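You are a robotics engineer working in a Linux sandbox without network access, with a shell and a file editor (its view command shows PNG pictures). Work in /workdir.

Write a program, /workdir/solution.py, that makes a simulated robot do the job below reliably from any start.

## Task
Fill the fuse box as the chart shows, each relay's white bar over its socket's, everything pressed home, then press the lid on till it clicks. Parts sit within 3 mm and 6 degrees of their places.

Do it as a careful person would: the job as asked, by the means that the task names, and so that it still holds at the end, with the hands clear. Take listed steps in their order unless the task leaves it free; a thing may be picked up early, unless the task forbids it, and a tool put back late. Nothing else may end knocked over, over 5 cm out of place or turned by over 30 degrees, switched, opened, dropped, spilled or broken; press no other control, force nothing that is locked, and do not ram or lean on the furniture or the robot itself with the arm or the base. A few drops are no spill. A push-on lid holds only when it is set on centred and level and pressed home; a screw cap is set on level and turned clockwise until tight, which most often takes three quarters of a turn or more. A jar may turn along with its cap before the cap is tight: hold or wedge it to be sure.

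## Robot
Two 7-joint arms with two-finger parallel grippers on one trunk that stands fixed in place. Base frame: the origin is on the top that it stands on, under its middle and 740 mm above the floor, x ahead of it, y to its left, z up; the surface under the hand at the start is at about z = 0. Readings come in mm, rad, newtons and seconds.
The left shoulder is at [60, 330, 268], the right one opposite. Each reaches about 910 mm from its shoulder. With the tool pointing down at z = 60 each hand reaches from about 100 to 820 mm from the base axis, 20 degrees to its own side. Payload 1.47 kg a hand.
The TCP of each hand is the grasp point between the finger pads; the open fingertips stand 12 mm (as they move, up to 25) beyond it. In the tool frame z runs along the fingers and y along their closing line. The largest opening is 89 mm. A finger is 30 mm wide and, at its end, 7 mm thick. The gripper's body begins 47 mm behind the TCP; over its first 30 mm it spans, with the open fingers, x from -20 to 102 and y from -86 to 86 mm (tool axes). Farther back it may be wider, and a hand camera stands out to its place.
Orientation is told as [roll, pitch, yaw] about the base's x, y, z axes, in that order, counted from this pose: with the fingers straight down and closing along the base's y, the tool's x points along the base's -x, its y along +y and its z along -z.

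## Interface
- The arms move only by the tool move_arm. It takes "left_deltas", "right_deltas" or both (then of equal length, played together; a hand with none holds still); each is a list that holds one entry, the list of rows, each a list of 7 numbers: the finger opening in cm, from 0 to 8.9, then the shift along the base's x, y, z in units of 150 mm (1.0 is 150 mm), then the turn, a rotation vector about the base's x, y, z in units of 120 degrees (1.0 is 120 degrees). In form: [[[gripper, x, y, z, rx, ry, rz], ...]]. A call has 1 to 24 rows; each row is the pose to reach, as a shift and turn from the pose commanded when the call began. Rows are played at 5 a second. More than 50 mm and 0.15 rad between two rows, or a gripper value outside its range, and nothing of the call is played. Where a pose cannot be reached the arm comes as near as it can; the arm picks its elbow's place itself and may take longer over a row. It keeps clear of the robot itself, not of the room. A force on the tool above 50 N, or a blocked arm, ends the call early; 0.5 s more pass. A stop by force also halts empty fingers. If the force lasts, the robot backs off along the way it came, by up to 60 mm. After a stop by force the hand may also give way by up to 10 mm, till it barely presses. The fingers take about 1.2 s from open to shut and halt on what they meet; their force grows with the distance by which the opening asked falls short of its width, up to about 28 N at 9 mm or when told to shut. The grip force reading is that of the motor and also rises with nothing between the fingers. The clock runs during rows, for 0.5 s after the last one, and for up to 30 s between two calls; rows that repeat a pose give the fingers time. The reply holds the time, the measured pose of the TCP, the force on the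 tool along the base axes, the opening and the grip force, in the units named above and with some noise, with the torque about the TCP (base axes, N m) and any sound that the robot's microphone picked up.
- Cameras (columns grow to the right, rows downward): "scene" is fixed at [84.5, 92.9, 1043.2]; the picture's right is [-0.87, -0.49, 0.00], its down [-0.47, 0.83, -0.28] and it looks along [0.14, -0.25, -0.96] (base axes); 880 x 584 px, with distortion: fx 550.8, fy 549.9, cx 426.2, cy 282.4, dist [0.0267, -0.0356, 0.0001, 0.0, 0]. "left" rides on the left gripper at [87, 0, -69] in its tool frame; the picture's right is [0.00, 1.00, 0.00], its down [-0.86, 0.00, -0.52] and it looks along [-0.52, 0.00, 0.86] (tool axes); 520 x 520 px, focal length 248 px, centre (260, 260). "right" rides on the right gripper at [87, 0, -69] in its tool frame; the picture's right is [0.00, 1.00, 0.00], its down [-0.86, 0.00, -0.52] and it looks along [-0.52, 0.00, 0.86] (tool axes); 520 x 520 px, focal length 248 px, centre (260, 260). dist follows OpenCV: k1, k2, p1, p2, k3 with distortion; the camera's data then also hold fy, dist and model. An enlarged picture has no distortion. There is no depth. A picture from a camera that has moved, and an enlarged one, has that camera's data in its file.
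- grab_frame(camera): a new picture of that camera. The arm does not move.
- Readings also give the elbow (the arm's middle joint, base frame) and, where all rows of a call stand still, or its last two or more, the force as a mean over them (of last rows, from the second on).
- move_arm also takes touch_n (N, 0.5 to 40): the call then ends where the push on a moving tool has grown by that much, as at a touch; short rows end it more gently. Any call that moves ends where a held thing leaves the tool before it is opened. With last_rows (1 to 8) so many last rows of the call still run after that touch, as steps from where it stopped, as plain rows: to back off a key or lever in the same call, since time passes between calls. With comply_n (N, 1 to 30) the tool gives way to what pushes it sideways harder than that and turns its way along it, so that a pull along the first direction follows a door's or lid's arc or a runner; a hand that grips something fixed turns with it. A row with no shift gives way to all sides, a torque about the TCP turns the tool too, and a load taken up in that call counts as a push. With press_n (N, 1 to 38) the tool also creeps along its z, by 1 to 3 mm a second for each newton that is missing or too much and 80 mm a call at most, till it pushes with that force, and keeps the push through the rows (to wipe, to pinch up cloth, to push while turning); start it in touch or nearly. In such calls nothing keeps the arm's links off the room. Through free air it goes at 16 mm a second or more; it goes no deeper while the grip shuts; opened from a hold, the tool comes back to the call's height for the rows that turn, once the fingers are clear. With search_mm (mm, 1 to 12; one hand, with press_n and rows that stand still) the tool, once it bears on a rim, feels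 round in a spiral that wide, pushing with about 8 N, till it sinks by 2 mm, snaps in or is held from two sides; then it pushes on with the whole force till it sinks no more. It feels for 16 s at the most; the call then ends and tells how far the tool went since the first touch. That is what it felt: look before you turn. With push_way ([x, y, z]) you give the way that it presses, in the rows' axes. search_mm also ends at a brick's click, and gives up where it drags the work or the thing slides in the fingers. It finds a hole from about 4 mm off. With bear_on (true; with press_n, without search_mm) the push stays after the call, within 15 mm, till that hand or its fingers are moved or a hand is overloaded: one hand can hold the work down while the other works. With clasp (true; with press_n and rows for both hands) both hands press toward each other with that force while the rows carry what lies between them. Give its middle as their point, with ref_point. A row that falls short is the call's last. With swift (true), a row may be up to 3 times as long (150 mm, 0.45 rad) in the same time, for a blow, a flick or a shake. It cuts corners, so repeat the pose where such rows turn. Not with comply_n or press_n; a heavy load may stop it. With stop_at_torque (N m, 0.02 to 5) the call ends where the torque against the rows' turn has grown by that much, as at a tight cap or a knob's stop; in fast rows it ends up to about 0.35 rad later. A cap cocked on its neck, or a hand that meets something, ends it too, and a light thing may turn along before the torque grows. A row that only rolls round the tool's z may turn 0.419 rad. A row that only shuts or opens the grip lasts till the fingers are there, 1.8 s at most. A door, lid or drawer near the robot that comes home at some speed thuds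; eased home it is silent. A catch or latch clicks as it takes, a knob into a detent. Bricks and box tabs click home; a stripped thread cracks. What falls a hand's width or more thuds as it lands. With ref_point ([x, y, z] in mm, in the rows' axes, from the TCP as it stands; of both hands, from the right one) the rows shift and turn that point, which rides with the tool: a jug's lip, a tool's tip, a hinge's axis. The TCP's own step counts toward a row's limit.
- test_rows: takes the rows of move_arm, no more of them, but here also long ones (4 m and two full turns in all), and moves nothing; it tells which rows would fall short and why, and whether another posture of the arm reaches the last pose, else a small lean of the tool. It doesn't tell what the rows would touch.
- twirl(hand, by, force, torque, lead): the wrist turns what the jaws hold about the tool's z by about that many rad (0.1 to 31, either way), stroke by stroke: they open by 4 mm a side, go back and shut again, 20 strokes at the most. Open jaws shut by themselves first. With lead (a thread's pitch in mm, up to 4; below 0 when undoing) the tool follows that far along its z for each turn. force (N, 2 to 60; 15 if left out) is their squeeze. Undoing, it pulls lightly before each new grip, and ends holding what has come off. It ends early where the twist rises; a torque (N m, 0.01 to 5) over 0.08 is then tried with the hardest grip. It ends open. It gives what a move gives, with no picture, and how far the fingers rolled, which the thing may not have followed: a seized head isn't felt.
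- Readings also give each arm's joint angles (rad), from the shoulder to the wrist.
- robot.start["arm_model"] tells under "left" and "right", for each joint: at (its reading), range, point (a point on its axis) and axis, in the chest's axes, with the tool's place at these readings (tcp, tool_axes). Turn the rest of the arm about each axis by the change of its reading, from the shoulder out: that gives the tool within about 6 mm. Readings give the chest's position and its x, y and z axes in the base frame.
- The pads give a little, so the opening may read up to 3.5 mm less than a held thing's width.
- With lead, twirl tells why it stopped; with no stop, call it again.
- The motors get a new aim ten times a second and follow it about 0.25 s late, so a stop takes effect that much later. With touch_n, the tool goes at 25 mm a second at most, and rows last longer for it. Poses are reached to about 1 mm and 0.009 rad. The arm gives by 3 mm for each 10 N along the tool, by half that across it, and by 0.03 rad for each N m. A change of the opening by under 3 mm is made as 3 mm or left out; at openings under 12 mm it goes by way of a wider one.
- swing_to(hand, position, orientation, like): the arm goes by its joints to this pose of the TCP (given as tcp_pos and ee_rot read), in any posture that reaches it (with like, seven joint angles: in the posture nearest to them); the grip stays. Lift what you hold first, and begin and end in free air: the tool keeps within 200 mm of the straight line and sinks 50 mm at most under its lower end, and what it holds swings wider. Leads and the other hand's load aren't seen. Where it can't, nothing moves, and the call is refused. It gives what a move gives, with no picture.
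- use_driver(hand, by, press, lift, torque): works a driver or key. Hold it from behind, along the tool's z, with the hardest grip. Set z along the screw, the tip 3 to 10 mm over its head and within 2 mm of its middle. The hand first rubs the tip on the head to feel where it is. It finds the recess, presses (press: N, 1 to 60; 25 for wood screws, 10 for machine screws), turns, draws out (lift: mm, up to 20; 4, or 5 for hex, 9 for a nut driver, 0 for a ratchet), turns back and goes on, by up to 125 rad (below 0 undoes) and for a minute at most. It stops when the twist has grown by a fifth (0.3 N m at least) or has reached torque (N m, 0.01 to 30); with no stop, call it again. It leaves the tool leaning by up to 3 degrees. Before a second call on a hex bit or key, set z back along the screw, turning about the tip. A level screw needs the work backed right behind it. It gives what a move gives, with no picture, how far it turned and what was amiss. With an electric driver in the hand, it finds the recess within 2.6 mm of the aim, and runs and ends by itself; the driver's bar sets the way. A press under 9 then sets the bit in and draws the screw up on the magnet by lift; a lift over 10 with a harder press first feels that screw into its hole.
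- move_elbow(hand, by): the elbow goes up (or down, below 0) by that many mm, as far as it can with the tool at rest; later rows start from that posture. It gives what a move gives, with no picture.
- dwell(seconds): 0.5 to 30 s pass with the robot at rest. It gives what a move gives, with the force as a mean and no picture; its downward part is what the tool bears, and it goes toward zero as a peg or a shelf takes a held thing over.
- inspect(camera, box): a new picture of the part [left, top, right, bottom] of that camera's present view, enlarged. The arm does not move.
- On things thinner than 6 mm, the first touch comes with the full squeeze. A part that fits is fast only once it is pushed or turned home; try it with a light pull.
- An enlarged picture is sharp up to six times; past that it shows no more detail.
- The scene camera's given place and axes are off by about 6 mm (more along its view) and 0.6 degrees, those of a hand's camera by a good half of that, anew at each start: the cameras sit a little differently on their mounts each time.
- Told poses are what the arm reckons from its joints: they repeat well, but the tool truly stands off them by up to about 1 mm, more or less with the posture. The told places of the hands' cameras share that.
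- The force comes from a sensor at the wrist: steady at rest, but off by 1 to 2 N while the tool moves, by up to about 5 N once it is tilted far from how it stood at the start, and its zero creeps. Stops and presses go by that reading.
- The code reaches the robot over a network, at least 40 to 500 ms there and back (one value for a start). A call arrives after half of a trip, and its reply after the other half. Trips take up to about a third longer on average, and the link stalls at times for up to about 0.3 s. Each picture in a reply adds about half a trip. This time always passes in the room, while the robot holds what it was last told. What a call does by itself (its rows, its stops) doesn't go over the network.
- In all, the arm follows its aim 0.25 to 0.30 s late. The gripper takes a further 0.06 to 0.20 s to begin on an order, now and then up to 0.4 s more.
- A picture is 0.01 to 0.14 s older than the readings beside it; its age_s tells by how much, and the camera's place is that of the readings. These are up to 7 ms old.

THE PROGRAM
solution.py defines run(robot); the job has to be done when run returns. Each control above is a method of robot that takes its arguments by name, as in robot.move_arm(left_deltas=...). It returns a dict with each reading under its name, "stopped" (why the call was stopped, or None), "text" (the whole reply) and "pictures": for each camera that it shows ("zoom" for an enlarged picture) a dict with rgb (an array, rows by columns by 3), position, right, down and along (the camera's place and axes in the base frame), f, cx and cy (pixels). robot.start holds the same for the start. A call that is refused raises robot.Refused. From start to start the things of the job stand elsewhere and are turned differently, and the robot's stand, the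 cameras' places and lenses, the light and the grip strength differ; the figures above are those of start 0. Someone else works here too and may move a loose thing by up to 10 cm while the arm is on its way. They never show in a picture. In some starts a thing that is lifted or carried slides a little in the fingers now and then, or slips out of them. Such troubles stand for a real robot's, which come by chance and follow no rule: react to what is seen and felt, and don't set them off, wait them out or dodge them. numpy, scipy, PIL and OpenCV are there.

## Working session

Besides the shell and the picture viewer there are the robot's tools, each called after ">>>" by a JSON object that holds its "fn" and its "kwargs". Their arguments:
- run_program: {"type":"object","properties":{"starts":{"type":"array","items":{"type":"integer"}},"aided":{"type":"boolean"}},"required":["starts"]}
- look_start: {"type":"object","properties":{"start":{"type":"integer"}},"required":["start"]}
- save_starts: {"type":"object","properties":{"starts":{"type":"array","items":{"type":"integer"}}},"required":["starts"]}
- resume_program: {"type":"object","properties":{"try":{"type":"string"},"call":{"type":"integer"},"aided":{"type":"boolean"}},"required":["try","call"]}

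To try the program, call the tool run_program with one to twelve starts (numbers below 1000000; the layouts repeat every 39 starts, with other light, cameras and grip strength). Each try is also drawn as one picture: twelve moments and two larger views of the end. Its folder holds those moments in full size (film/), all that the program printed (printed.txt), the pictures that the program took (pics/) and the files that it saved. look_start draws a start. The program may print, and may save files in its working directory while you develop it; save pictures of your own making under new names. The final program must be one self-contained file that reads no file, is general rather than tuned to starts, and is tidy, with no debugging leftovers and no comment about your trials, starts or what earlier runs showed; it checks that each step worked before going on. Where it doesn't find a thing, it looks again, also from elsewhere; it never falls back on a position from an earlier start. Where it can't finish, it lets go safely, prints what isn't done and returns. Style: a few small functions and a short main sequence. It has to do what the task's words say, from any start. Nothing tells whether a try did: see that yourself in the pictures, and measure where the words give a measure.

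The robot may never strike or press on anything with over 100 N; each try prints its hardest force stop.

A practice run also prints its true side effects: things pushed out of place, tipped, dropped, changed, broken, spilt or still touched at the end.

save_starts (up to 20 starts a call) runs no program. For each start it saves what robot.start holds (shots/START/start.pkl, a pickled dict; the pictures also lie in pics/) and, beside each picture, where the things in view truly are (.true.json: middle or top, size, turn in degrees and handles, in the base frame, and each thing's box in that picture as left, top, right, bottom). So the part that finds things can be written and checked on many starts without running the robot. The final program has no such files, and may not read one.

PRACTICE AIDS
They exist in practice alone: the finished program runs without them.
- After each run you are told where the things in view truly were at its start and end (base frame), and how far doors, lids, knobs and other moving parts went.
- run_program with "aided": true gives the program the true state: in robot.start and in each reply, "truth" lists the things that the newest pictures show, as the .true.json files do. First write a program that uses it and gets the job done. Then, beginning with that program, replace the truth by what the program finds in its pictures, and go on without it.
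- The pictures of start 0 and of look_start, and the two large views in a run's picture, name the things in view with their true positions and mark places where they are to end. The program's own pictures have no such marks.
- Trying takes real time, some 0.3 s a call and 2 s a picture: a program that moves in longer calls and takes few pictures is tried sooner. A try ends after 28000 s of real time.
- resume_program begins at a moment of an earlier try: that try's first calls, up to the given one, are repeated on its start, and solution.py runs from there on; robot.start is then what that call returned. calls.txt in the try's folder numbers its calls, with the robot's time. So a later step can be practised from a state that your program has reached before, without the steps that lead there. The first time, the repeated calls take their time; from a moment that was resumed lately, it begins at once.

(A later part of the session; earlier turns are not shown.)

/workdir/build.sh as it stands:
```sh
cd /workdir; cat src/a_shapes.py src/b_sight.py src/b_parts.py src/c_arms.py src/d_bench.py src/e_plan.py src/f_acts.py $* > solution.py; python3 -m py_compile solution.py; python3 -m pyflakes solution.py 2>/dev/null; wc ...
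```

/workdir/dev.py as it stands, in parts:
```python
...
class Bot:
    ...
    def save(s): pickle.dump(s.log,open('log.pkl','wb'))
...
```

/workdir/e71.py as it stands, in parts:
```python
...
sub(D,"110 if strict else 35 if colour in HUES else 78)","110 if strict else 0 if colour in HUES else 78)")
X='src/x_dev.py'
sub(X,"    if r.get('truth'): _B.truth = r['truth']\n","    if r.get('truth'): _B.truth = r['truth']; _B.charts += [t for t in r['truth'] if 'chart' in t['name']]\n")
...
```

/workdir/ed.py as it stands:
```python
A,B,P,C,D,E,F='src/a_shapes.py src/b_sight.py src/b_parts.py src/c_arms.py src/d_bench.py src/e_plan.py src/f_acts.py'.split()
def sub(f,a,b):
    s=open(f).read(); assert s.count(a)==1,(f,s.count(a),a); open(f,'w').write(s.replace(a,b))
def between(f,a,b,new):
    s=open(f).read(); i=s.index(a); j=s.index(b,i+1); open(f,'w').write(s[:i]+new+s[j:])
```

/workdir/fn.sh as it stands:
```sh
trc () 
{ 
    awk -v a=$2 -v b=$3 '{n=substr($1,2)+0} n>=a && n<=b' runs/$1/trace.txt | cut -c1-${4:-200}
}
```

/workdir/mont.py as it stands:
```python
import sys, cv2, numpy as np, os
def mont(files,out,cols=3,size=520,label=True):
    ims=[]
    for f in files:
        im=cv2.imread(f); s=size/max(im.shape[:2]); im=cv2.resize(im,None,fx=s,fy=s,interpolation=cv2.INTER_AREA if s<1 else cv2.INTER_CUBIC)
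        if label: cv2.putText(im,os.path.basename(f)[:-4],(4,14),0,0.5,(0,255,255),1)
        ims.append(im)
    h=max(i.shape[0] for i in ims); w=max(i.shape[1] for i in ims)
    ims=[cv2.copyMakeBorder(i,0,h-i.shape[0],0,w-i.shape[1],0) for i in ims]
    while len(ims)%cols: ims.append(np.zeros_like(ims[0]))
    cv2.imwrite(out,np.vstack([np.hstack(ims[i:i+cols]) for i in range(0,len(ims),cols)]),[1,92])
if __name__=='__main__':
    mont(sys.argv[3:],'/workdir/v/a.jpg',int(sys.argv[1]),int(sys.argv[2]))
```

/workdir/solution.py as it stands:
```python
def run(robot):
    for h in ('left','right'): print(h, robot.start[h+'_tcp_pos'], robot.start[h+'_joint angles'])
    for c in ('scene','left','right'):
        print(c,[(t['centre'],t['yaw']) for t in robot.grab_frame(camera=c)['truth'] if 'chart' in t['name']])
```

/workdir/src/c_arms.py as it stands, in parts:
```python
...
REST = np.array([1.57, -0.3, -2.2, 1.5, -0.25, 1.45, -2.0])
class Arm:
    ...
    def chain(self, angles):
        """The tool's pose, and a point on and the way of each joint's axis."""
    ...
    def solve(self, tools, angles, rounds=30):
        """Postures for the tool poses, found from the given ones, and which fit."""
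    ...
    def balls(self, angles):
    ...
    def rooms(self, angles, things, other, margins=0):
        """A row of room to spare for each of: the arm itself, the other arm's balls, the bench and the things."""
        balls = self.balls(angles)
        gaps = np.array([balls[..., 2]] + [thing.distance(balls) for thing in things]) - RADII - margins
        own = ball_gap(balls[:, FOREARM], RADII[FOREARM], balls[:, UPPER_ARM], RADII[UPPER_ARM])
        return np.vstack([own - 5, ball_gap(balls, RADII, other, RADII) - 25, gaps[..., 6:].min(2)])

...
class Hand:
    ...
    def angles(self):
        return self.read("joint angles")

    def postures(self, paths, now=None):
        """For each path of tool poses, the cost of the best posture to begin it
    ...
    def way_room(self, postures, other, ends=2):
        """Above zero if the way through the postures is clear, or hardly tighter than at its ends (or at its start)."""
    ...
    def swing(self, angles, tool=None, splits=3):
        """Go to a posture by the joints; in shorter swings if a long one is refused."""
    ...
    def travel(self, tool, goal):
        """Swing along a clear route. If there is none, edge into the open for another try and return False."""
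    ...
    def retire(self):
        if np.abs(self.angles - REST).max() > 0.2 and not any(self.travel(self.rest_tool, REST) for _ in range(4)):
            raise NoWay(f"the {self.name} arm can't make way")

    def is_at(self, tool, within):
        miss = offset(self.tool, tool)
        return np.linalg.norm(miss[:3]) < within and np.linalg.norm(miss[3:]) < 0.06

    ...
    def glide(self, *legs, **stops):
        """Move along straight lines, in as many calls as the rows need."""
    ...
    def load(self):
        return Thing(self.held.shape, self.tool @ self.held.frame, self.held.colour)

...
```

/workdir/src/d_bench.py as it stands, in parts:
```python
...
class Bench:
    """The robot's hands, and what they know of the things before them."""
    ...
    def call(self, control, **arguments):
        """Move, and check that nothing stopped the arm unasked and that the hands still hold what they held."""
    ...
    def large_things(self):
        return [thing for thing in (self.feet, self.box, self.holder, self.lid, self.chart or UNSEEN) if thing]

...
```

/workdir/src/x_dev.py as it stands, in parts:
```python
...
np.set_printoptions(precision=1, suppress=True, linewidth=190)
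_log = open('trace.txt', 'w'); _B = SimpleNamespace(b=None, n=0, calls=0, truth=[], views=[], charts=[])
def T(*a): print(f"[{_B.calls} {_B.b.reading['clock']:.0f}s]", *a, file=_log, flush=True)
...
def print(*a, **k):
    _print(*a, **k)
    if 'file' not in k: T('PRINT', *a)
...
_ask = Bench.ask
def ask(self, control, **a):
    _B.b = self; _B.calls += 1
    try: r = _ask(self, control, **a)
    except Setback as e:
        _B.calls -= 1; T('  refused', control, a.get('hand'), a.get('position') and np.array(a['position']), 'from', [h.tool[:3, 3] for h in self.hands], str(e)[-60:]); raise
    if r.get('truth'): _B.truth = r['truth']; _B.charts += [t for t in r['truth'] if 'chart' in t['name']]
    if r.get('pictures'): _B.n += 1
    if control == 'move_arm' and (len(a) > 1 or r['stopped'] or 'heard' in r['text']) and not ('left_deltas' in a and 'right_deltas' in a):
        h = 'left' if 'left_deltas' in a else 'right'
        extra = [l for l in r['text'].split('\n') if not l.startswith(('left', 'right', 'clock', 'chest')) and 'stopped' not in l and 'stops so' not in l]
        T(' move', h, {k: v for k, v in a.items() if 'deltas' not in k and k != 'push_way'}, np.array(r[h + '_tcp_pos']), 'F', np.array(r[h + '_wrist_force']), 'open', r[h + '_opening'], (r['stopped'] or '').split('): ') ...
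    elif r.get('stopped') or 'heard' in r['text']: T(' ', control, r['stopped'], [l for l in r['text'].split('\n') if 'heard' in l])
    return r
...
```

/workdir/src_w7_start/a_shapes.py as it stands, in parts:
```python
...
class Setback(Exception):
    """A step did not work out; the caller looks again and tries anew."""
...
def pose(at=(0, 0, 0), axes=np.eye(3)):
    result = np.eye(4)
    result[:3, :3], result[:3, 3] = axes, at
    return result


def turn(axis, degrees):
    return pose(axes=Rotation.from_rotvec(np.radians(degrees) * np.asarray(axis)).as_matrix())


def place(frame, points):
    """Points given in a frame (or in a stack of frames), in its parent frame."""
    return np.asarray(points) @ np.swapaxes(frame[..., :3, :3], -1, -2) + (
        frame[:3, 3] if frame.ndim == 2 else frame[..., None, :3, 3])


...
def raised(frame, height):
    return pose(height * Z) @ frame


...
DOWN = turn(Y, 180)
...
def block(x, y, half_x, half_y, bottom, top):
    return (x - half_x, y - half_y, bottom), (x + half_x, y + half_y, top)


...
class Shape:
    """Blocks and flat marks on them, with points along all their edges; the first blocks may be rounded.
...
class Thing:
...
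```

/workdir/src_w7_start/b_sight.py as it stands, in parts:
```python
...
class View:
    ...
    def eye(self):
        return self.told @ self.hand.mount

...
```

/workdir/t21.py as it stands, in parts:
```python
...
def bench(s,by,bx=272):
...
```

View /workdir/v/a.jpg

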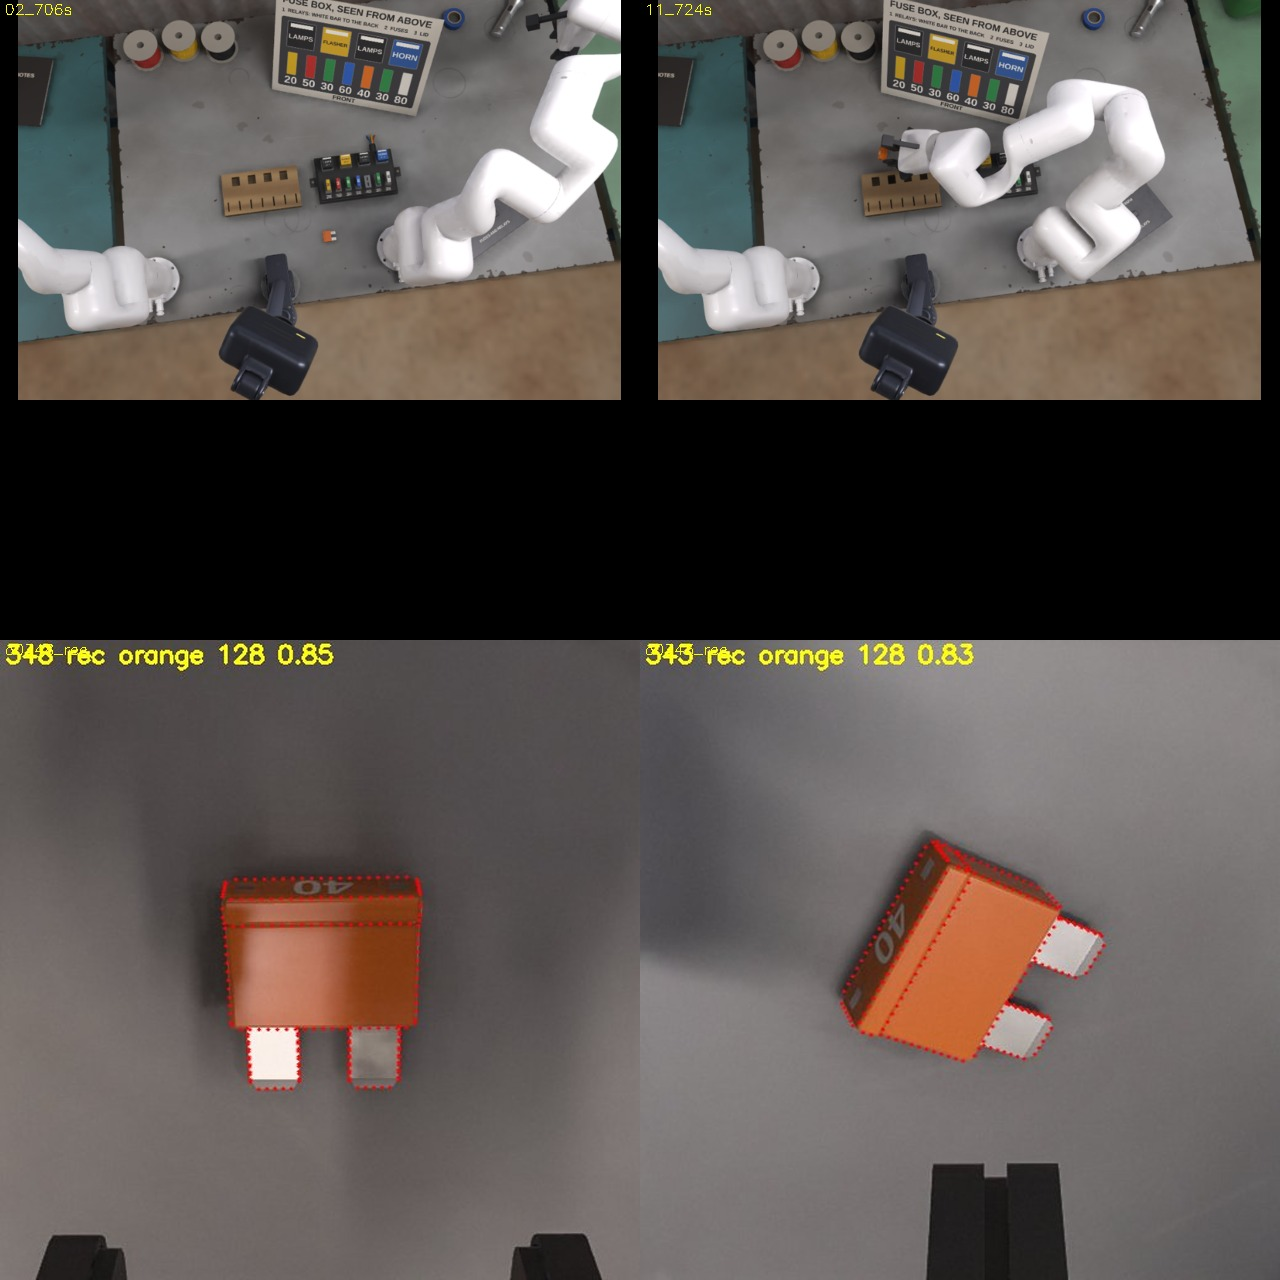

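```bash
cd /workdir && cat > t33.py <<'EOF'
import glob,pickle,sys,os
for r in sorted(glob.glob('runs/029_*')+glob.glob('runs/03[0125]_*')):
    last={}; out=[]
    for f in sorted(glob.glob(f'{r}/k*.pkl')):
        try: k=pickle.load(open(f,'rb'))
        except Exception: continue
        for t in k['truth']:
            if any(w in t['name'] for w in('relay','blade','lid')): continue
            c=(t['centre'],t['yaw']); p=last.get(t['name'])
            if p and p[0]!=c: out.append((t['name'],p[1],f[-8:-4],[a-b for a,b in zip(c[0][:2],p[0][0][:2])],c[1]-p[0][1]))
            last[t['name']]=(c,f[-8:-4])
    print(r[5:],out)
EOF
python3 t33.py
```

```text
029_start0 []
029_start20 []
029_start26 []
029_start30 []
029_start31 []
029_start37 []
030_start40 []
030_start46 [('fuse chart', '0306', '0343', [0.0, 7.0], -1.0), ('fuse chart', '0354', '0409', [1.0, 0.0], 0.0)]
030_start49 []
030_start51 []
030_start52 [('fuse chart', '0206', '0227', [-23.0, 183.0], 13.0)]
030_start53 []
030_start54 []
030_start55 []
030_start56 []
030_start69 []
031_start57 []
031_start60 []
031_start61 [('fuse chart', '0334', '0358', [22.0, -13.0], 6.0)]
031_start62 []
031_start63 []
031_start66 [('fuse chart', '0166', '0189', [6.0, -5.0], 1.0)]
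031_start67 []
031_start72 []
031_start73 [('fuse chart', '0156', '0177', [-20.0, 52.0], -1.0)]
031_start74 []
031_start75 []
031_start77 []
032_start80 []
032_start81 []
032_start82 []
032_start83 []
032_start84 []
032_start85 [('fuse chart', '0065', '0087', [-42.0, 304.0], -8.0), ('fuse chart', '0125', '0143', [17.0, -27.0], -4.0), ('fuse chart', '0143', '0164', [20.0, 5.0], -5.0), ('fuse chart', '0164', '0176', [20.0, -5.0], -3.0), ('fuse chart', '0202', '0210', [4.0, -2.0], -1.0), ('fuse chart', '0372', '0406', [14.0, -7.0], -4.0), ('black wire spool', '0143', '0406', [4.0, -2.0], 0.0), ('fuse chart', '0406', '0418', [4.0, -1.0], -1.0), ('fuse chart', '0514', '0536', [24.0, -20.0], 8.0), ('fuse chart', '0639', '0681', [13.0, -4.0], 3.0)]
035_start100 [('fuse chart', '0278', '0301', [12.0, -10.0], 4.0)]
035_start105 [('fuse chart', '0321', '0360', [-6.0, 92.0], -3.0)]
035_start119 []
035_start123 []
035_start124 []
035_start163 []
```

>>> {"fn": "resume_program", "kwargs": {"try": "035_start105", "call": 348, "aided": true}}

```text
start 105: the program ran to its end; ended at 712 s after 3 calls; force stops 0; side effects: none; picture: runs/041_start105/film.png
truly, at the start (base frame, mm): yellow blade fuse middle [385.0, -372.0, 4.0], turned -149.0 degrees; red blade fuse middle [380.0, -218.0, 4.0], turned -176.0 degrees; green blade fuse middle [389.0, 134.0, 4.0], turned -60.0 degrees; blue blade fuse middle [168.0, 150.0, 4.0], turned 144.0 degrees; orange blade fuse middle [118.0, -225.0, 4.0], turned 89.0 degrees; green blade fuse middle [118.0, 94.0, 4.0], turned -59.0 degrees; white blade fuse middle [251.0, 222.0, 4.0], turned 35.0 degrees; lamp relay middle [102.0, 162.0, 19.0], turned -96.0 degrees; flasher relay middle [372.0, -161.0,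 19.0], turned -10.0 degrees; lamp relay middle [398.0, 54.0, 19.0], turned 87.0 degrees; horn relay middle [41.0, -91.0, 19.0], turned 132.0 degrees; fuse box lid middle [96.0, -555.0, 39.0], turned 117.0 degrees; fuse chart middle [586.0, -271.0, 133.0], turned -109.0 degrees
truly, at the end (base frame, mm): yellow blade fuse middle [245.0, -159.0, 50.0], turned 90.0 degrees; red blade fuse middle [245.0, -186.0, 50.0], turned -90.0 degrees; green blade fuse middle [245.0, -213.0, 50.0], turned -90.0 degrees; blue blade fuse middle [245.0, -240.0, 50.0], turned 90.0 degrees; orange blade fuse middle [117.0, -145.0, 4.0], turned 89.0 degrees; green blade fuse middle [245.0, -294.0, 50.0], turned 90.0 degrees; lamp relay middle [307.0, -265.0, 53.0], turned -90.0 degrees; flasher relay middle [307.0, -215.0, 53.0], turned -90.0 degrees; lamp relay middle [307.0, -165.0, 53.0], turned -90.0 degrees; horn relay middle [307.0, -315.0, 53.0], turned -90.0 degrees; fuse box lid middle [96.0, -555.0, 39.0], turned 117.0 degrees; notebook middle [660.0, 680.0, 7.0], turned -102.0 degrees; brush set carton middle [140.0, 770.0, 10.0], turned 7.0 degrees
left [437.1, 713.0, 331.9] [1.485, -0.335, -2.08, 1.503, -0.3, 1.457, -1.965]
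right [116.3, -163.2, 91.6] [2.55, -0.684, -0.935, 2.855, 2.379, -0.836, -2.41]
scene []
left []
right []
```

```bash
cd /workdir && ls runs/041_start105/film; python3 mont.py 2 640 runs/041_start105/film/11*.png runs/041_start105/pics/*scene.png  runs/038_start105/pics/*scene.png runs/040_start105/pics/*scene.png; . ./fn.sh; trc 030_start52 206 227 170; sed -n 206,227p runs/030_start52/calls.txt | tr '\n' ';'; echo; trc 031_start73 156 177 170; sed -n 156,177p runs/031_start73/calls.txt | tr '\n' ';'
```

```text
00_706s.png
01_706s.png
02_706s.png
03_712s.png
04_712s.png
05_712s.png
06_712s.png
07_712s.png
08_712s.png
09_712s.png
10_712s.png
11_712s.png
[206 429s]   in hand left [-0.9  0.7 36.5] change [-1.1  0.7  2.7 -0.1 -0.4 -0.1] 0.78 vs orange blade fuse [-0.8 -0.   0.8] tilt 1
[207 429s]   box corr [-1.  -0.   0.5] [-0.4  0.   0. ]
[209 432s]  move left {'press_n': 12, 'comply_n': 1.5} [ 244.4 -267.2   87.6] F [-1.2  0.7 10.4] open 29.2  []
[210 434s]  move left {'press_n': 23, 'comply_n': 1.5} [ 244.5 -268.    82. ] F [-1.4  2.4 22.5] open 29.2  ['heard: snap']
[213 441s] plan the blue fuse pass right [262.3 226.   26.5] [-109.1   -3.     0. ]  open 42 w 29.1 cost 3.6 0.3s
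[217 452s]   recognise the blue fuse [254.6 208.1   4.2] [-109.1   87.     0. ] merit 129 0.83 1.1s vs blue blade fuse [-0.4 -0.1 -0.1] tilt 87
[217 452s] plan the blue fuse pass right [260.7 225.7  26.5] [-109.1   -3.     0. ]  open 42 w 29.1 cost 2.1 0.1s
[220 454s]  move right {'touch_n': 6} [261.  225.1  26.4] F [-0.3  0.7  0.2] open 41.2  []
[221 459s]  grip right 28.8 23.6 [-0.3  0.9 -0.1]
[222 459s]  move right {'touch_n': 10} [261.3 225.9  46.3] F [-0.3  0.5  0. ] open 28.8  []
[223 462s]   meeting [379.6 -20.8 191.6] [ 90. -45.   0.] [90.3 45.   0.1] 0.2s
[227 470s]   in hand right [-10.2   0.4  22.2] change [-3.7  0.8 -0.7  0.3 -1.  -0.1] 0.77 vs blue blade fuse [-0.5  1.8  3.7] tilt 45
206 429.3 s inspect;207 430.2 s inspect;208 432.1 s move_arm;209 434.4 s move_arm;210 436.6 s move_arm;211 438.1 s move_arm;212 439.6 s move_arm;213 440.9 s move_arm;214 445.4 s swing_to;215 449.4 s swing_to;216 451.5 s move_arm;217 451.6 s inspect;218 454.3 s move_arm;219 454.4 s test_rows;220 456.9 s move_arm;221 458.8 s move_arm;222 460.2 s move_arm;223 462.3 s move_arm;224 465.5 s swing_to;225 468.7 s swing_to;226 470.1 s move_arm;227 470.2 s inspect;
[156 338s]   in hand left [-0.  -0.2 36.2] change [-0.1  0.3  0.2  0.5  0.3  0.5] 0.80 vs red blade fuse [-0.3 -0.2  0.5] tilt 1
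[157 338s]   box corr [ 0.2  0.5 -0.1] [-0.5  0.1 -0. ]
[159 342s]  move left {'press_n': 12, 'comply_n': 1.5} [ 245.6 -186.9   86.8] F [-0.3  2.1 10.9] open 29.3  []
[160 345s]  move left {'press_n': 23, 'comply_n': 1.5} [ 244.8 -187.5   81.3] F [-0.9  1.8 22.9] open 29.3  ['heard: snap']
[163 352s] plan the orange fuse pass left [  85.5 -108.8   26.5] [160.9  -3.   -0. ]  open 42 w 29.1 cost 3.3 0.1s
[166 356s]   recognise the orange fuse [  67.7 -101.9    4.2] [160.3  87.    0. ] merit 125 0.82 1.0s vs orange blade fuse [ 0.5  0.1 -0.1] tilt 87
[166 356s] plan the orange fuse pass left [  85.3 -108.2   26.5] [160.3  -3.    0. ]  open 42 w 29.1 cost 2.2 0.1s
[169 359s]  move left {'touch_n': 6} [  85.2 -107.7   26.5] F [-0.4  0.1  0.1] open 42.6  []
[170 363s]  grip left 28.9 24.4 [-0.1  0.   0.1]
[171 363s]  move left {'touch_n': 10} [  86.  -108.3   47. ] F [-0.3  0.1 -0.5] open 28.9  []
[172 367s]   meeting [379.6  21.3 191.9] [-90. -45.  -0.] [-90.3  45.   -0.2] 0.2s
[177 375s]   in hand left [-7.1 -0.2 22.6] change [-0.5 -0.6 -0.8 -0.5  0.2 -0.3] 0.75 vs orange blade fuse [-0.6  0.7  0.3] tilt 45
156 338.5 s inspect;157 339.6 s inspect;158 342.3 s move_arm;159 344.7 s move_arm;160 347.0 s move_arm;161 348.8 s move_arm;162 350.3 s move_arm;163 351.5 s move_arm;164 354.5 s swing_to;165 355.9 s move_arm;166 356.1 s inspect;167 359.1 s move_arm;168 359.4 s test_rows;169 361.9 s move_arm;170 363.2 s move_arm;171 364.8 s move_arm;172 366.9 s move_arm;173 369.4 s swing_to;174 372.9 s swing_to;175 374.0 s swing_to;176 375.4 s move_arm;177 375.6 s inspect;
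```

View /workdir/v/a.jpg

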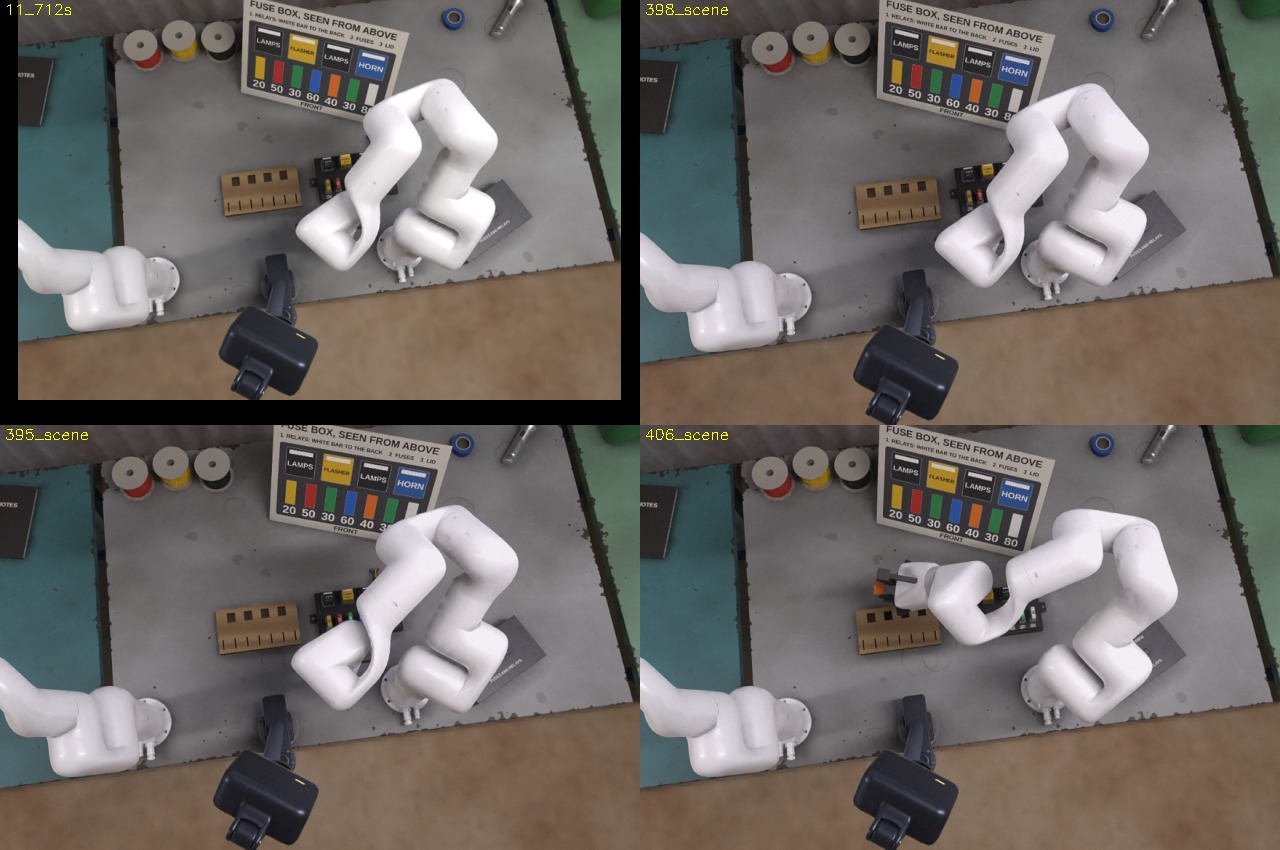

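```bash
cd /workdir; cat > src/x_probe4.py <<'EOF'

def run(robot):
    np.set_printoptions(precision=2,suppress=True,linewidth=190)
    b=Bench(robot); b.chart=Thing(Shape([block(700,0,200,900,0,270)],spacing=900),np.eye(4))
    for h in b.hands: h.glide((raised(h.tool,60),30))
    for h in b.hands: h.retire()
    h=b.hands[1]; rng=np.random.default_rng(1); log=[]
    while len(log)<60:
        tool=pose((rng.uniform(120,480),rng.uniform(-500,250),rng.uniform(300,420)))@turn(Z,rng.uniform(0,360))@turn(X,rng.uniform(-30,30))@DOWN
        c,g=h.postures([[tool]],now=REST if rng.random()<.5 else None); g=g[0]
        if np.isinf(c[0]): continue
        if len(log)%3==2: g=REST; tool=h.rest_tool
        q=h.angles; way=np.linspace(q,g,40); p=h.arm.chain(way)[0][:,:3,3]; d=p[-1]-p[0]
        s=np.clip((p-p[0])@d/(d@d+1e-9),0,1); dev=np.linalg.norm(p-p[0]-s[:,None]*d,axis=1).max(); sink=min(p[0,2],p[-1,2])-p[:,2].min()
        own=h.arm.rooms(way,[b.feet],h.other.arm.balls(REST[None])).min(1)
        t0=b.reading['clock']
        try: h.swing(g,tool,0); r=b.reading; log.append((dev,sink,np.abs(g-q).max(),r['clock']-t0,np.abs(h.angles-g).max(),np.linalg.norm(np.diff(p,axis=0),axis=1).sum(),own.min(),*np.abs(g-q)))
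        except Setback as e: log.append((dev,sink,np.abs(g-q).max(),-1,0,0,own.min(),*np.abs(g-q)))
    np.save('log.npy',np.array(log)); print(b.reading['text'][-600:])
EOF
sh build.sh src/x_probe4.py
```

```text
1698 solution.py
```

>>> {"fn": "run_program", "kwargs": {"starts": [0], "aided": true}}

```text
start 0: the program ran to its end; ended at 245 s after 66 calls; force stops 0; side effects: none; picture: runs/042_start0/film.png
truly, at the start (base frame, mm): yellow blade fuse middle [177.0, -285.0, 4.0], turned 180.0 degrees; red blade fuse middle [37.0, 176.0, 4.0], turned -69.0 degrees; green blade fuse middle [294.0, -102.0, 5.0], turned -119.0 degrees; blue blade fuse middle [406.0, -48.0, 4.0], turned 124.0 degrees; orange blade fuse middle [169.0, -321.0, 4.0], turned 4.0 degrees; green blade fuse middle [63.0, -196.0, 4.0], turned 41.0 degrees; white blade fuse middle [440.0, 71.0, 4.0], turned 102.0 degrees; lamp relay middle [85.0, 47.0, 19.0], turned -91.0 degrees; flasher relay middle [184.0, -32.0, 19.0], turned 118.0 degrees; lamp relay middle [389.0, -182.0, 19.0], turned 73.0 degrees; horn relay middle [454.0, -45.0, 19.0], turned -89.0 degrees; fuse box lid middle [174.0, -462.0, 39.0], turned 179.0 degrees; fuse chart middle [639.0, -270.0, 133.0], turned -99.0 degrees; black wire spool middle [715.0, 90.0, 35.0], turned 90.0 degrees; insulating tape middle [710.0, -600.0, 10.0], turned -90.0 degrees
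truly, at the end (base frame, mm): yellow blade fuse middle [177.0, -285.0, 4.0], turned 180.0 degrees; red blade fuse middle [37.0, 176.0, 4.0], turned -69.0 degrees; green blade fuse middle [294.0, -102.0, 5.0], turned -119.0 degrees; blue blade fuse middle [406.0, -48.0, 4.0], turned 124.0 degrees; orange blade fuse middle [169.0, -321.0, 4.0], turned 4.0 degrees; green blade fuse middle [63.0, -196.0, 4.0], turned 41.0 degrees; white blade fuse middle [440.0, 71.0, 4.0], turned 102.0 degrees; lamp relay middle [85.0, 47.0, 19.0], turned -91.0 degrees; flasher relay middle [184.0, -32.0, 19.0], turned 118.0 degrees; lamp relay middle [389.0, -182.0, 19.0], turned 73.0 degrees; horn relay middle [454.0, -45.0, 19.0], turned -89.0 degrees; fuse box lid middle [174.0, -462.0, 39.0], turned 179.0 degrees; notebook middle [660.0, 680.0, 7.0], turned -102.0 degrees; torch middle [700.0, -760.0, 22.0], turned -40.0 degrees; insulating tape middle [710.0, -600.0, 10.0], turned -90.0 degrees
.2, 0.1]
left_wrist_torque: [-0.02, -0.1, -0.01]
left_opening: 40.0
left_finger_force: 0.0
left_joint angles: [1.478, -0.339, -2.072, 1.503, -0.304, 1.457, -1.963]
left_elbow: [95.1, 455.0, 536.1]
right_tcp_pos: [437.1, -713.6, 332.1]
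right_ee_rot: [0.011, -0.012, -1.77]
right_wrist_force: [-0.2, 0.4, -0.1]
right_wrist_torque: [-0.04, -0.03, 0.0]
right_opening: 39.7
right_finger_force: 0.0
right_joint angles: [1.491, -0.34, -2.084, 1.496, -0.304, 1.464, -1.962]
right_elbow: [96.0, -454.9, 536.2]
chest position: [-0.0, -0.1, 268.1]
chest axes: [[1.0, 0.0, 0.0], [0.0, 1.0, 0.0], [0.0, 0.0, 1.0]]
```

```bash
cd /workdir && python3 - <<'EOF'
import numpy as np
np.set_printoptions(precision=2,suppress=True,linewidth=190)
a=np.load('runs/042_start0/log.npy'); print('dev sink dq time miss len own')
a=a[np.argsort(a[:,0])]
for r in a: print(f'{r[0]:4.0f} {r[1]:3.0f} dq {r[2]:.2f} t {r[3]:5.2f} t/dq {(r[3]-.6)/max(r[2],.01):.2f} miss {r[4]:.2f} len {r[5]:5.0f} own {r[6]:4.0f}',r[7:])
EOF
```

```text
dev sink dq time miss len own
   2   0 dq 0.98 t  2.10 t/dq 1.54 miss 0.02 len    70 own   55 [0.98 0.38 0.16 0.16 0.33 0.01 0.48]
   3   0 dq 0.76 t  1.90 t/dq 1.71 miss 0.02 len    69 own   55 [0.13 0.01 0.07 0.15 0.19 0.27 0.76]
   9   0 dq 3.26 t  4.70 t/dq 1.26 miss 0.04 len   143 own   55 [0.21 0.41 0.36 0.37 0.2  0.03 3.26]
  10   0 dq 3.95 t  6.20 t/dq 1.42 miss 0.11 len   186 own   55 [0.07 1.24 0.6  0.72 0.35 0.12 3.95]
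  17   0 dq 1.69 t  2.90 t/dq 1.36 miss 0.06 len   225 own   55 [0.33 0.7  0.16 0.46 0.06 0.25 1.69]
  22   0 dq 1.15 t  2.20 t/dq 1.39 miss 0.04 len   421 own   55 [0.41 0.93 0.3  0.21 0.07 1.15 0.33]
  24   0 dq 4.72 t  6.30 t/dq 1.21 miss 0.00 len   278 own   55 [1.08 0.01 0.41 0.07 0.06 0.01 4.72]
  28   0 dq 1.54 t  2.70 t/dq 1.37 miss 0.04 len   287 own   55 [0.03 0.7  0.87 0.77 0.35 0.18 1.54]
  29   0 dq 1.30 t  3.30 t/dq 2.08 miss 0.04 len   289 own   55 [0.05 1.3  0.76 0.94 0.27 0.07 0.98]
  32   7 dq 4.04 t  5.50 t/dq 1.21 miss 0.12 len   282 own   55 [1.17 0.2  1.69 0.48 0.04 0.04 4.04]
  36   0 dq 1.46 t  2.70 t/dq 1.44 miss 0.07 len   330 own   55 [0.71 0.02 1.46 0.26 0.1  0.49 0.02]
  41   0 dq 2.49 t  3.70 t/dq 1.25 miss 0.01 len   303 own   55 [0.74 0.17 0.17 0.32 0.14 0.24 2.49]
  42   2 dq 4.09 t  5.60 t/dq 1.22 miss 0.01 len   268 own   55 [1.11 0.16 0.13 0.02 0.16 0.48 4.09]
  53  48 dq 3.80 t  5.20 t/dq 1.21 miss 0.11 len   410 own   55 [1.75 0.48 1.75 0.82 0.05 0.6  3.8 ]
  55   0 dq 4.49 t  6.00 t/dq 1.20 miss 0.04 len   400 own   55 [0.01 0.34 0.95 0.42 0.28 0.45 4.49]
  59  49 dq 2.03 t  3.30 t/dq 1.33 miss 0.01 len   516 own   31 [1.87 1.03 2.03 1.08 0.29 0.5  1.35]
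  60  34 dq 2.78 t  4.20 t/dq 1.29 miss 0.08 len   347 own   55 [0.6  0.35 1.41 0.63 0.22 0.26 2.78]
  60   0 dq 1.16 t  3.10 t/dq 2.15 miss 0.01 len   463 own   55 [0.03 1.16 0.27 0.6  0.09 0.81 0.37]
  72  54 dq 1.65 t  2.90 t/dq 1.39 miss 0.07 len   429 own   55 [1.49 0.92 1.65 0.82 0.19 0.34 0.54]
  76   0 dq 1.99 t  3.20 t/dq 1.31 miss 0.07 len   302 own   55 [0.04 1.27 0.18 1.24 0.68 0.45 1.99]
  78  45 dq 1.83 t  3.00 t/dq 1.31 miss 0.01 len   417 own   55 [1.27 0.78 1.83 0.83 0.03 0.36 1.03]
  78  56 dq 1.90 t  3.00 t/dq 1.26 miss 0.11 len   524 own   55 [1.56 0.85 1.9  0.83 0.29 0.69 1.49]
  79   0 dq 3.52 t  4.90 t/dq 1.22 miss 0.05 len   410 own   55 [3.08 0.66 1.14 0.34 0.81 0.33 3.52]
  86   0 dq 1.05 t  2.10 t/dq 1.43 miss 0.06 len   573 own   55 [1.05 0.96 0.38 0.76 0.74 0.13 0.94]
  87  75 dq 1.84 t  2.90 t/dq 1.25 miss 0.12 len   387 own   55 [1.75 0.93 1.84 0.96 0.02 0.08 0.21]
  91  10 dq 1.15 t  2.30 t/dq 1.48 miss 0.03 len   572 own   55 [0.02 0.19 1.15 0.4  0.05 0.02 0.69]
  96   0 dq 1.23 t  3.20 t/dq 2.11 miss 0.12 len   591 own   55 [0.02 0.32 1.23 0.24 0.07 0.41 0.02]
  96  56 dq 1.50 t  2.70 t/dq 1.40 miss 0.01 len   471 own   55 [0.54 0.62 1.5  0.8  0.08 0.12 0.31]
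  97   0 dq 0.98 t  2.90 t/dq 2.36 miss 0.07 len   563 own   55 [0.2  0.65 0.98 0.01 0.41 0.39 0.05]
 104  33 dq 1.34 t  3.10 t/dq 1.87 miss 0.11 len   575 own   55 [0.15 0.35 1.34 0.52 0.01 0.01 0.67]
 104  61 dq 2.67 t  4.00 t/dq 1.27 miss 0.12 len   651 own   55 [1.42 1.06 2.18 1.07 0.55 0.24 2.67]
 115  42 dq 2.62 t  3.90 t/dq 1.26 miss 0.12 len   505 own   55 [0.38 0.58 1.64 0.57 0.19 0.39 2.62]
 115   0 dq 3.12 t  4.40 t/dq 1.22 miss 0.08 len   525 own   55 [1.35 0.43 0.16 0.17 0.23 0.97 3.12]
 125   0 dq 1.55 t  2.70 t/dq 1.35 miss 0.02 len   522 own   55 [0.02 1.55 0.   1.44 0.87 0.56 0.78]
 131  43 dq 2.90 t  4.20 t/dq 1.24 miss 0.11 len   669 own   55 [0.18 0.43 1.48 0.84 0.03 0.28 2.9 ]
 132  41 dq 3.97 t  5.40 t/dq 1.21 miss 0.09 len   583 own   55 [0.73 0.81 1.92 0.82 0.13 0.49 3.97]
 132   0 dq 3.58 t  4.90 t/dq 1.20 miss 0.12 len   756 own   55 [0.03 0.45 1.18 0.05 0.38 0.21 3.58]
 153   0 dq 4.49 t  6.00 t/dq 1.20 miss 0.05 len   436 own   55 [3.05 0.15 2.94 0.6  0.89 0.1  4.49]
 153   0 dq 3.30 t  4.70 t/dq 1.24 miss 0.13 len   718 own   55 [0.43 0.09 1.35 0.62 0.11 0.38 3.3 ]
 162   0 dq 4.30 t  5.80 t/dq 1.21 miss 0.12 len   847 own   55 [0.88 0.32 2.33 0.23 0.01 0.33 4.3 ]
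 163   0 dq 2.06 t  3.40 t/dq 1.36 miss 0.19 len   696 own   30 [2.06 1.42 0.8  0.85 0.07 1.03 0.67]
 171   0 dq 0.89 t  2.90 t/dq 2.59 miss 0.10 len   839 own   55 [0.45 0.8  0.89 0.01 0.35 0.26 0.6 ]
 173  59 dq 1.93 t  3.10 t/dq 1.30 miss 0.11 len   709 own   55 [0.31 0.7  1.93 0.94 0.08 0.33 0.95]
 174   0 dq 1.53 t  2.50 t/dq 1.24 miss 0.10 len   909 own   55 [0.07 0.34 1.53 0.23 0.15 0.52 0.72]
 176   4 dq 4.49 t  6.10 t/dq 1.23 miss 0.00 len   808 own   55 [0.58 0.34 2.26 0.67 0.22 0.04 4.49]
 177  40 dq 2.21 t  3.40 t/dq 1.27 miss 0.05 len   744 own   55 [0.3  0.65 1.88 0.91 0.25 0.22 2.21]
 187  42 dq 2.37 t  3.70 t/dq 1.31 miss 0.11 len   779 own   55 [0.34 0.57 2.07 0.88 0.15 0.17 2.37]
 188   0 dq 1.10 t  2.30 t/dq 1.55 miss 0.04 len   911 own   55 [0.06 0.85 1.1  0.4  0.68 0.18 0.91]
 189  66 dq 3.91 t  5.30 t/dq 1.20 miss 0.11 len   659 own   55 [0.13 0.92 1.83 0.8  0.02 0.84 3.91]
 195  44 dq 3.36 t  4.70 t/dq 1.22 miss 0.11 len   810 own   55 [0.14 0.5  1.75 0.73 0.05 0.13 3.36]
 197  67 dq 1.89 t  3.20 t/dq 1.37 miss 0.11 len   748 own   55 [0.04 0.81 1.89 0.93 0.01 0.42 0.98]
 199  37 dq 4.12 t  5.60 t/dq 1.22 miss 0.10 len   883 own   55 [0.09 0.36 1.85 1.   0.24 0.62 4.12]
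 203   0 dq 1.51 t  2.80 t/dq 1.46 miss 0.00 len   764 own   -0 [1.51 1.47 0.18 1.07 0.03 0.56 0.2 ]
 205   0 dq 3.75 t  5.20 t/dq 1.23 miss 0.11 len   979 own   55 [0.25 0.58 1.25 0.14 0.46 0.11 3.75]
 214   0 dq 3.62 t  5.80 t/dq 1.44 miss 0.10 len   950 own   55 [0.5  0.01 1.32 0.6  0.05 0.3  3.62]
 223   9 dq 2.05 t  3.60 t/dq 1.47 miss 0.08 len   913 own   55 [0.14 0.22 1.9  0.71 0.05 0.03 2.05]
 233   0 dq 1.91 t  3.30 t/dq 1.41 miss 0.03 len   998 own   55 [0.03 0.11 1.91 0.41 0.16 0.07 0.73]
 237  55 dq 1.67 t  2.90 t/dq 1.38 miss 0.05 len   889 own   55 [0.5  0.73 1.67 0.89 0.03 0.16 0.14]
 296   0 dq 1.96 t  3.40 t/dq 1.43 miss 0.01 len  1205 own    1 [0.03 0.65 1.96 0.24 0.31 0.1  1.65]
 300   0 dq 1.27 t  3.10 t/dq 1.97 miss 0.08 len  1176 own   55 [0.07 1.27 1.12 0.96 1.   0.58 0.08]
```

```bash
cd /workdir && cat > e72.py <<'EOF'
from ed import *
between(C,"    def way_room(","    def travel(",'''    def way_room(self, postures, other, ends=2, berth=0):
        """Above zero if the way through the postures is clear, and by a berth of the chart,
        or hardly tighter than at its ends (or at its start)."""
        way = np.vstack([np.linspace(a, b, 24) for a, b in zip(postures, postures[1:])])
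        things, balls = self.bench.large_things(), self.other.arm.balls(other[None])
        rooms, heights = self.arm.rooms(way, things, balls), self.arm.chain(way)[0][:, 2, 3]
        at_ends = rooms[:, [0, -1][:ends]].min(1)
        wanted = np.maximum(min(23, at_ends.min()), [-99, -99] + [16] * len(things) + [max(berth, 16)])
        spare = rooms.min(1) - np.minimum(wanted, at_ends) + 3
        return min(spare.min(), heights.min() - min(200, *heights[[0, -1]]) + 25)

    def route(self, goal, other):
        """Postures to pass on a clear way to the goal."""
        ends = np.array([self.angles, goal])
        ways = [[]]
        for height in (230, 360, 480):
            tools = self.arm.chain(ends)[0]
            tools[:, 2, 3] = np.maximum(tools[:, 2, 3], height)
            high, across = self.arm.solve(tools, ends)[0], self.arm.solve(tools[1:], ends[:1])[0]
            ways += [[high[0]], [high[1]], list(high), [across[0], high[1]]]
        for berth, way in itertools.product((60, 35, 0), ways + [[REST], [high[0], REST, high[1]]]):
            if self.way_room([ends[0], *way, goal], other, 2, berth) > 0:
                return way
        raise NoWay

    def swing(self, angles, tool=None, splits=4):
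        """Go to a posture with all joints turning evenly. swing_to takes a way of its own where that one
        is far from straight, so such a swing is split in two; so is one that is refused."""
        way = self.arm.chain(np.linspace(self.angles, angles, 13))[0]
        tool, points = way[-1] if tool is None else tool, place(way, [0 * Z, -200 * Z])
        stray = np.linalg.norm(points - np.linspace(points[0], points[-1], 13), axis=2).max()
        sag = way[[0, -1], 2, 3].min() - way[:, 2, 3].min()
        try:
            if splits and (stray > 110 or sag > 25):
                raise NoWay
            self.bench.call("swing_to", hand=self.name, position=tool[:3, 3].tolist(), like=angles.tolist(),
                            orientation=Rotation.from_matrix((tool @ DOWN)[:3, :3]).as_euler("xyz").tolist())
        except NoWay:
            if not splits:
                raise
            halfway = (self.angles + angles) / 2
            halfway[5] = np.copysign(max(abs(halfway[5]), 0.13), halfway[5])  # not with the wrist straight
            self.swing(halfway, None, splits - 1)
            self.swing(angles, tool, splits - 1)
        if not self.is_at(tool, 6):
            raise Setback(f"the {self.name} hand did not get to {tool[:3, 3].round()}")

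''')
EOF
python3 e72.py; cat > src/x_probe5.py <<'EOF'

def run(robot):
    import sys; sys.path.insert(0,'/workdir'); import tools
    np.set_printoptions(precision=2,suppress=True,linewidth=190)
    st=dict(tools.start(27)); st.update({k:v for k,v in robot.start.items() if k!='pictures'})
    class R:
        start=st; Refused=robot.Refused
        def __getattr__(s,n): return getattr(robot,n)
    b=Bench(R()); h=b.hands[1]; q1=np.array([2.51, -0.824, -0.77, 2.74, 2.508, -1.103, -2.464]); call=Bench.call
    def spy(self,control,**a):
        t=self.reading['clock']; call(self,control,**a); print('  ',h.tool[:3,3].round(),h.angles,round(self.reading['clock']-t,1))
    Bench.call=spy
    for splits in (4,4,4,0,0):
        h.swing(q1,None,splits); h.swing(REST,None,splits)
        print(splits,[(t['centre'],t['yaw']) for t in robot.grab_frame(camera='scene')['truth'] if 'chart' in t['name']])
EOF
sh build.sh src/x_probe5.py
```

```text
1700 solution.py
```

>>> {"fn": "resume_program", "kwargs": {"try": "035_start105", "call": 345, "aided": true}}

```text
start 105: the program ran to its end; ended at 767 s after 33 calls; force stops 0; side effects: none; picture: runs/043_start105/film.png
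truly, at the start (base frame, mm): yellow blade fuse middle [385.0, -372.0, 4.0], turned -149.0 degrees; red blade fuse middle [380.0, -218.0, 4.0], turned -176.0 degrees; green blade fuse middle [389.0, 134.0, 4.0], turned -60.0 degrees; blue blade fuse middle [168.0, 150.0, 4.0], turned 144.0 degrees; orange blade fuse middle [118.0, -225.0, 4.0], turned 89.0 degrees; green blade fuse middle [118.0, 94.0, 4.0], turned -59.0 degrees; white blade fuse middle [251.0, 222.0, 4.0], turned 35.0 degrees; lamp relay middle [102.0, 162.0, 19.0], turned -96.0 degrees; flasher relay middle [372.0, -161.0, 19.0], turned -10.0 degrees; lamp relay middle [398.0, 54.0, 19.0], turned 87.0 degrees; horn relay middle [41.0, -91.0, 19.0], turned 132.0 degrees; fuse box lid middle [96.0, -555.0, 39.0], turned 117.0 degrees; fuse chart middle [586.0, -271.0, 133.0], turned -109.0 degrees
truly, at the end (base frame, mm): yellow blade fuse middle [245.0, -159.0, 50.0], turned 90.0 degrees; red blade fuse middle [245.0, -186.0, 50.0], turned -90.0 degrees; green blade fuse middle [245.0, -213.0, 50.0], turned -90.0 degrees; blue blade fuse middle [245.0, -240.0, 50.0], turned 90.0 degrees; orange blade fuse middle [117.0, -145.0, 4.0], turned 89.0 degrees; green blade fuse middle [245.0, -294.0, 50.0], turned 90.0 degrees; white blade fuse middle [245.0, -321.0, 50.0], turned 90.0 degrees; lamp relay middle [307.0, -265.0, 53.0], turned -90.0 degrees; flasher relay middle [307.0, -215.0, 53.0], turned -90.0 degrees; lamp relay middle [307.0, -165.0, 53.0], turned -90.0 degrees; horn relay middle [307.0, -315.0, 53.0], turned -90.0 degrees; fuse box lid middle [96.0, -555.0, 39.0], turned 117.0 degrees; notebook middle [660.0, 680.0, 7.0], turned -102.0 degrees; torch middle [700.0, -760.0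, 22.0], turned -40.0 degrees; insulating tape middle [710.0, -600.0, 10.0], turned -90.0 degrees; brush set carton middle [140.0, 770.0, 10.0], turned 7.0 degrees
   [ 662. -332.  351.] [ 1.73 -0.5  -1.72  1.81  0.33  0.81 -2.04] 1.6
   [606. -60. 352.] [ 2.   -0.61 -1.42  2.13  1.06  0.15 -2.18] 1.6
   [362.  25. 232.] [ 2.24 -0.7  -1.08  2.44  1.78 -0.46 -2.31] 1.6
   [ 116. -164.  161.] [ 2.49 -0.81 -0.75  2.74  2.52 -1.09 -2.47] 1.7
   [360.  22. 221.] [ 2.27 -0.69 -1.12  2.43  1.83 -0.47 -2.36] 1.5
   [610. -64. 332.] [ 2.03 -0.57 -1.48  2.12  1.09  0.17 -2.2 ] 1.8
   [ 666. -340.  333.] [ 1.77 -0.48 -1.78  1.82  0.36  0.79 -2.06] 1.7
   [ 437. -715.  332.] [ 1.48 -0.35 -2.07  1.5  -0.31  1.46 -1.96] 1.7
4 []
   [ 662. -332.  352.] [ 1.72 -0.51 -1.71  1.81  0.33  0.81 -2.04] 1.6
   [605. -60. 353.] [ 2.   -0.61 -1.41  2.13  1.05  0.16 -2.18] 1.6
   [363.  25. 233.] [ 2.24 -0.7  -1.08  2.44  1.78 -0.46 -2.31] 1.7
   [ 117. -163.  160.] [ 2.49 -0.82 -0.76  2.74  2.52 -1.09 -2.48] 1.6
   [362.  21. 220.] [ 2.28 -0.7  -1.13  2.42  1.83 -0.48 -2.37] 1.6
   [610. -65. 332.] [ 2.03 -0.58 -1.48  2.12  1.08  0.17 -2.2 ] 1.7
   [ 666. -341.  331.] [ 1.77 -0.49 -1.79  1.82  0.35  0.79 -2.06] 1.6
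   [ 437. -714.  332.] [ 1.48 -0.34 -2.06  1.5  -0.31  1.46 -1.96] 1.5
4 []
   [ 662. -332.  352.] [ 1.72 -0.5  -1.7   1.81  0.33  0.81 -2.04] 1.7
   [606. -60. 353.] [ 2.   -0.6  -1.42  2.12  1.04  0.17 -2.17] 1.6
   [364.  26. 233.] [ 2.24 -0.69 -1.08  2.44  1.77 -0.45 -2.3 ] 1.6
   [ 116. -163.  160.] [ 2.49 -0.82 -0.76  2.74  2.52 -1.1  -2.48] 1.6
   [360.  22. 220.] [ 2.28 -0.7  -1.13  2.42  1.83 -0.47 -2.37] 1.7
   [610. -64. 332.] [ 2.04 -0.59 -1.47  2.13  1.09  0.15 -2.21] 1.6
   [ 667. -340.  332.] [ 1.77 -0.49 -1.78  1.81  0.34  0.79 -2.06] 1.6
   [ 437. -714.  333.] [ 1.48 -0.35 -2.06  1.49 -0.31  1.47 -1.96] 1.8
4 []
   [ 116. -164.  160.] [ 2.48 -0.8  -0.76  2.73  2.53 -1.09 -2.49] 5.6
   [ 438. -713.  332.] [ 1.5  -0.34 -2.09  1.49 -0.3   1.47 -1.97] 5.5
0 []
   [ 117. -163.  161.] [ 2.5  -0.81 -0.76  2.74  2.52 -1.1  -2.48] 4.7
   [ 438. -713.  332.] [ 1.49 -0.34 -2.09  1.5  -0.3   1.46 -1.97] 5.8
0 []
```

```bash
cd /workdir && cat > e73.py <<'EOF'
from ed import *
X='src/x_dev.py'
sub(X,"    try: r = _ask(self, control, **a)\n","    cpu = _time.process_time() - _B.cpu\n    try: r = _ask(self, control, **a)\n")
sub(X,"charts=[])","charts=[], cpu=0, clock=0, swings=[])")
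sub(X,"    if r.get('truth'):","""    if control == 'swing_to':
        h = [h for h in self.hands if h.name == a['hand']][0]; q = np.array(r[h.name + '_joint angles']); dq = np.abs(q - h.angles).max()
        over = r['clock'] - _B.clock - cpu - 1.2 * dq; way = np.linspace(h.angles, q, 20)
        _B.swings.append((_B.calls, h.side, bool(h.held), dq, over, cpu, *h.angles, *q, *h.arm.rooms(way, self.large_things(), h.other.arm.balls(h.other.angles[None])).min(1)[[0, 1, 2, 3, -1]])); np.save('swings.npy', _B.swings)
    _B.cpu, _B.clock = _time.process_time(), r.get('clock', _B.clock)
    for t in r.get('truth') or ():
        if 'chart' in t['name'] and _B.charts and t['centre'] != _B.charts[-1]['centre']: T('CHART MOVED', t['centre'])
    if r.get('truth'):""")
EOF
python3 e73.py; sh build.sh src/x_dev.py
python3 -c "print([(n,n%39) for n in (144,130,139,112,178,183,91,151)])"
```

```text
1784 solution.py
[(144, 27), (130, 13), (139, 22), (112, 34), (178, 22), (183, 27), (91, 13), (151, 34)]
```

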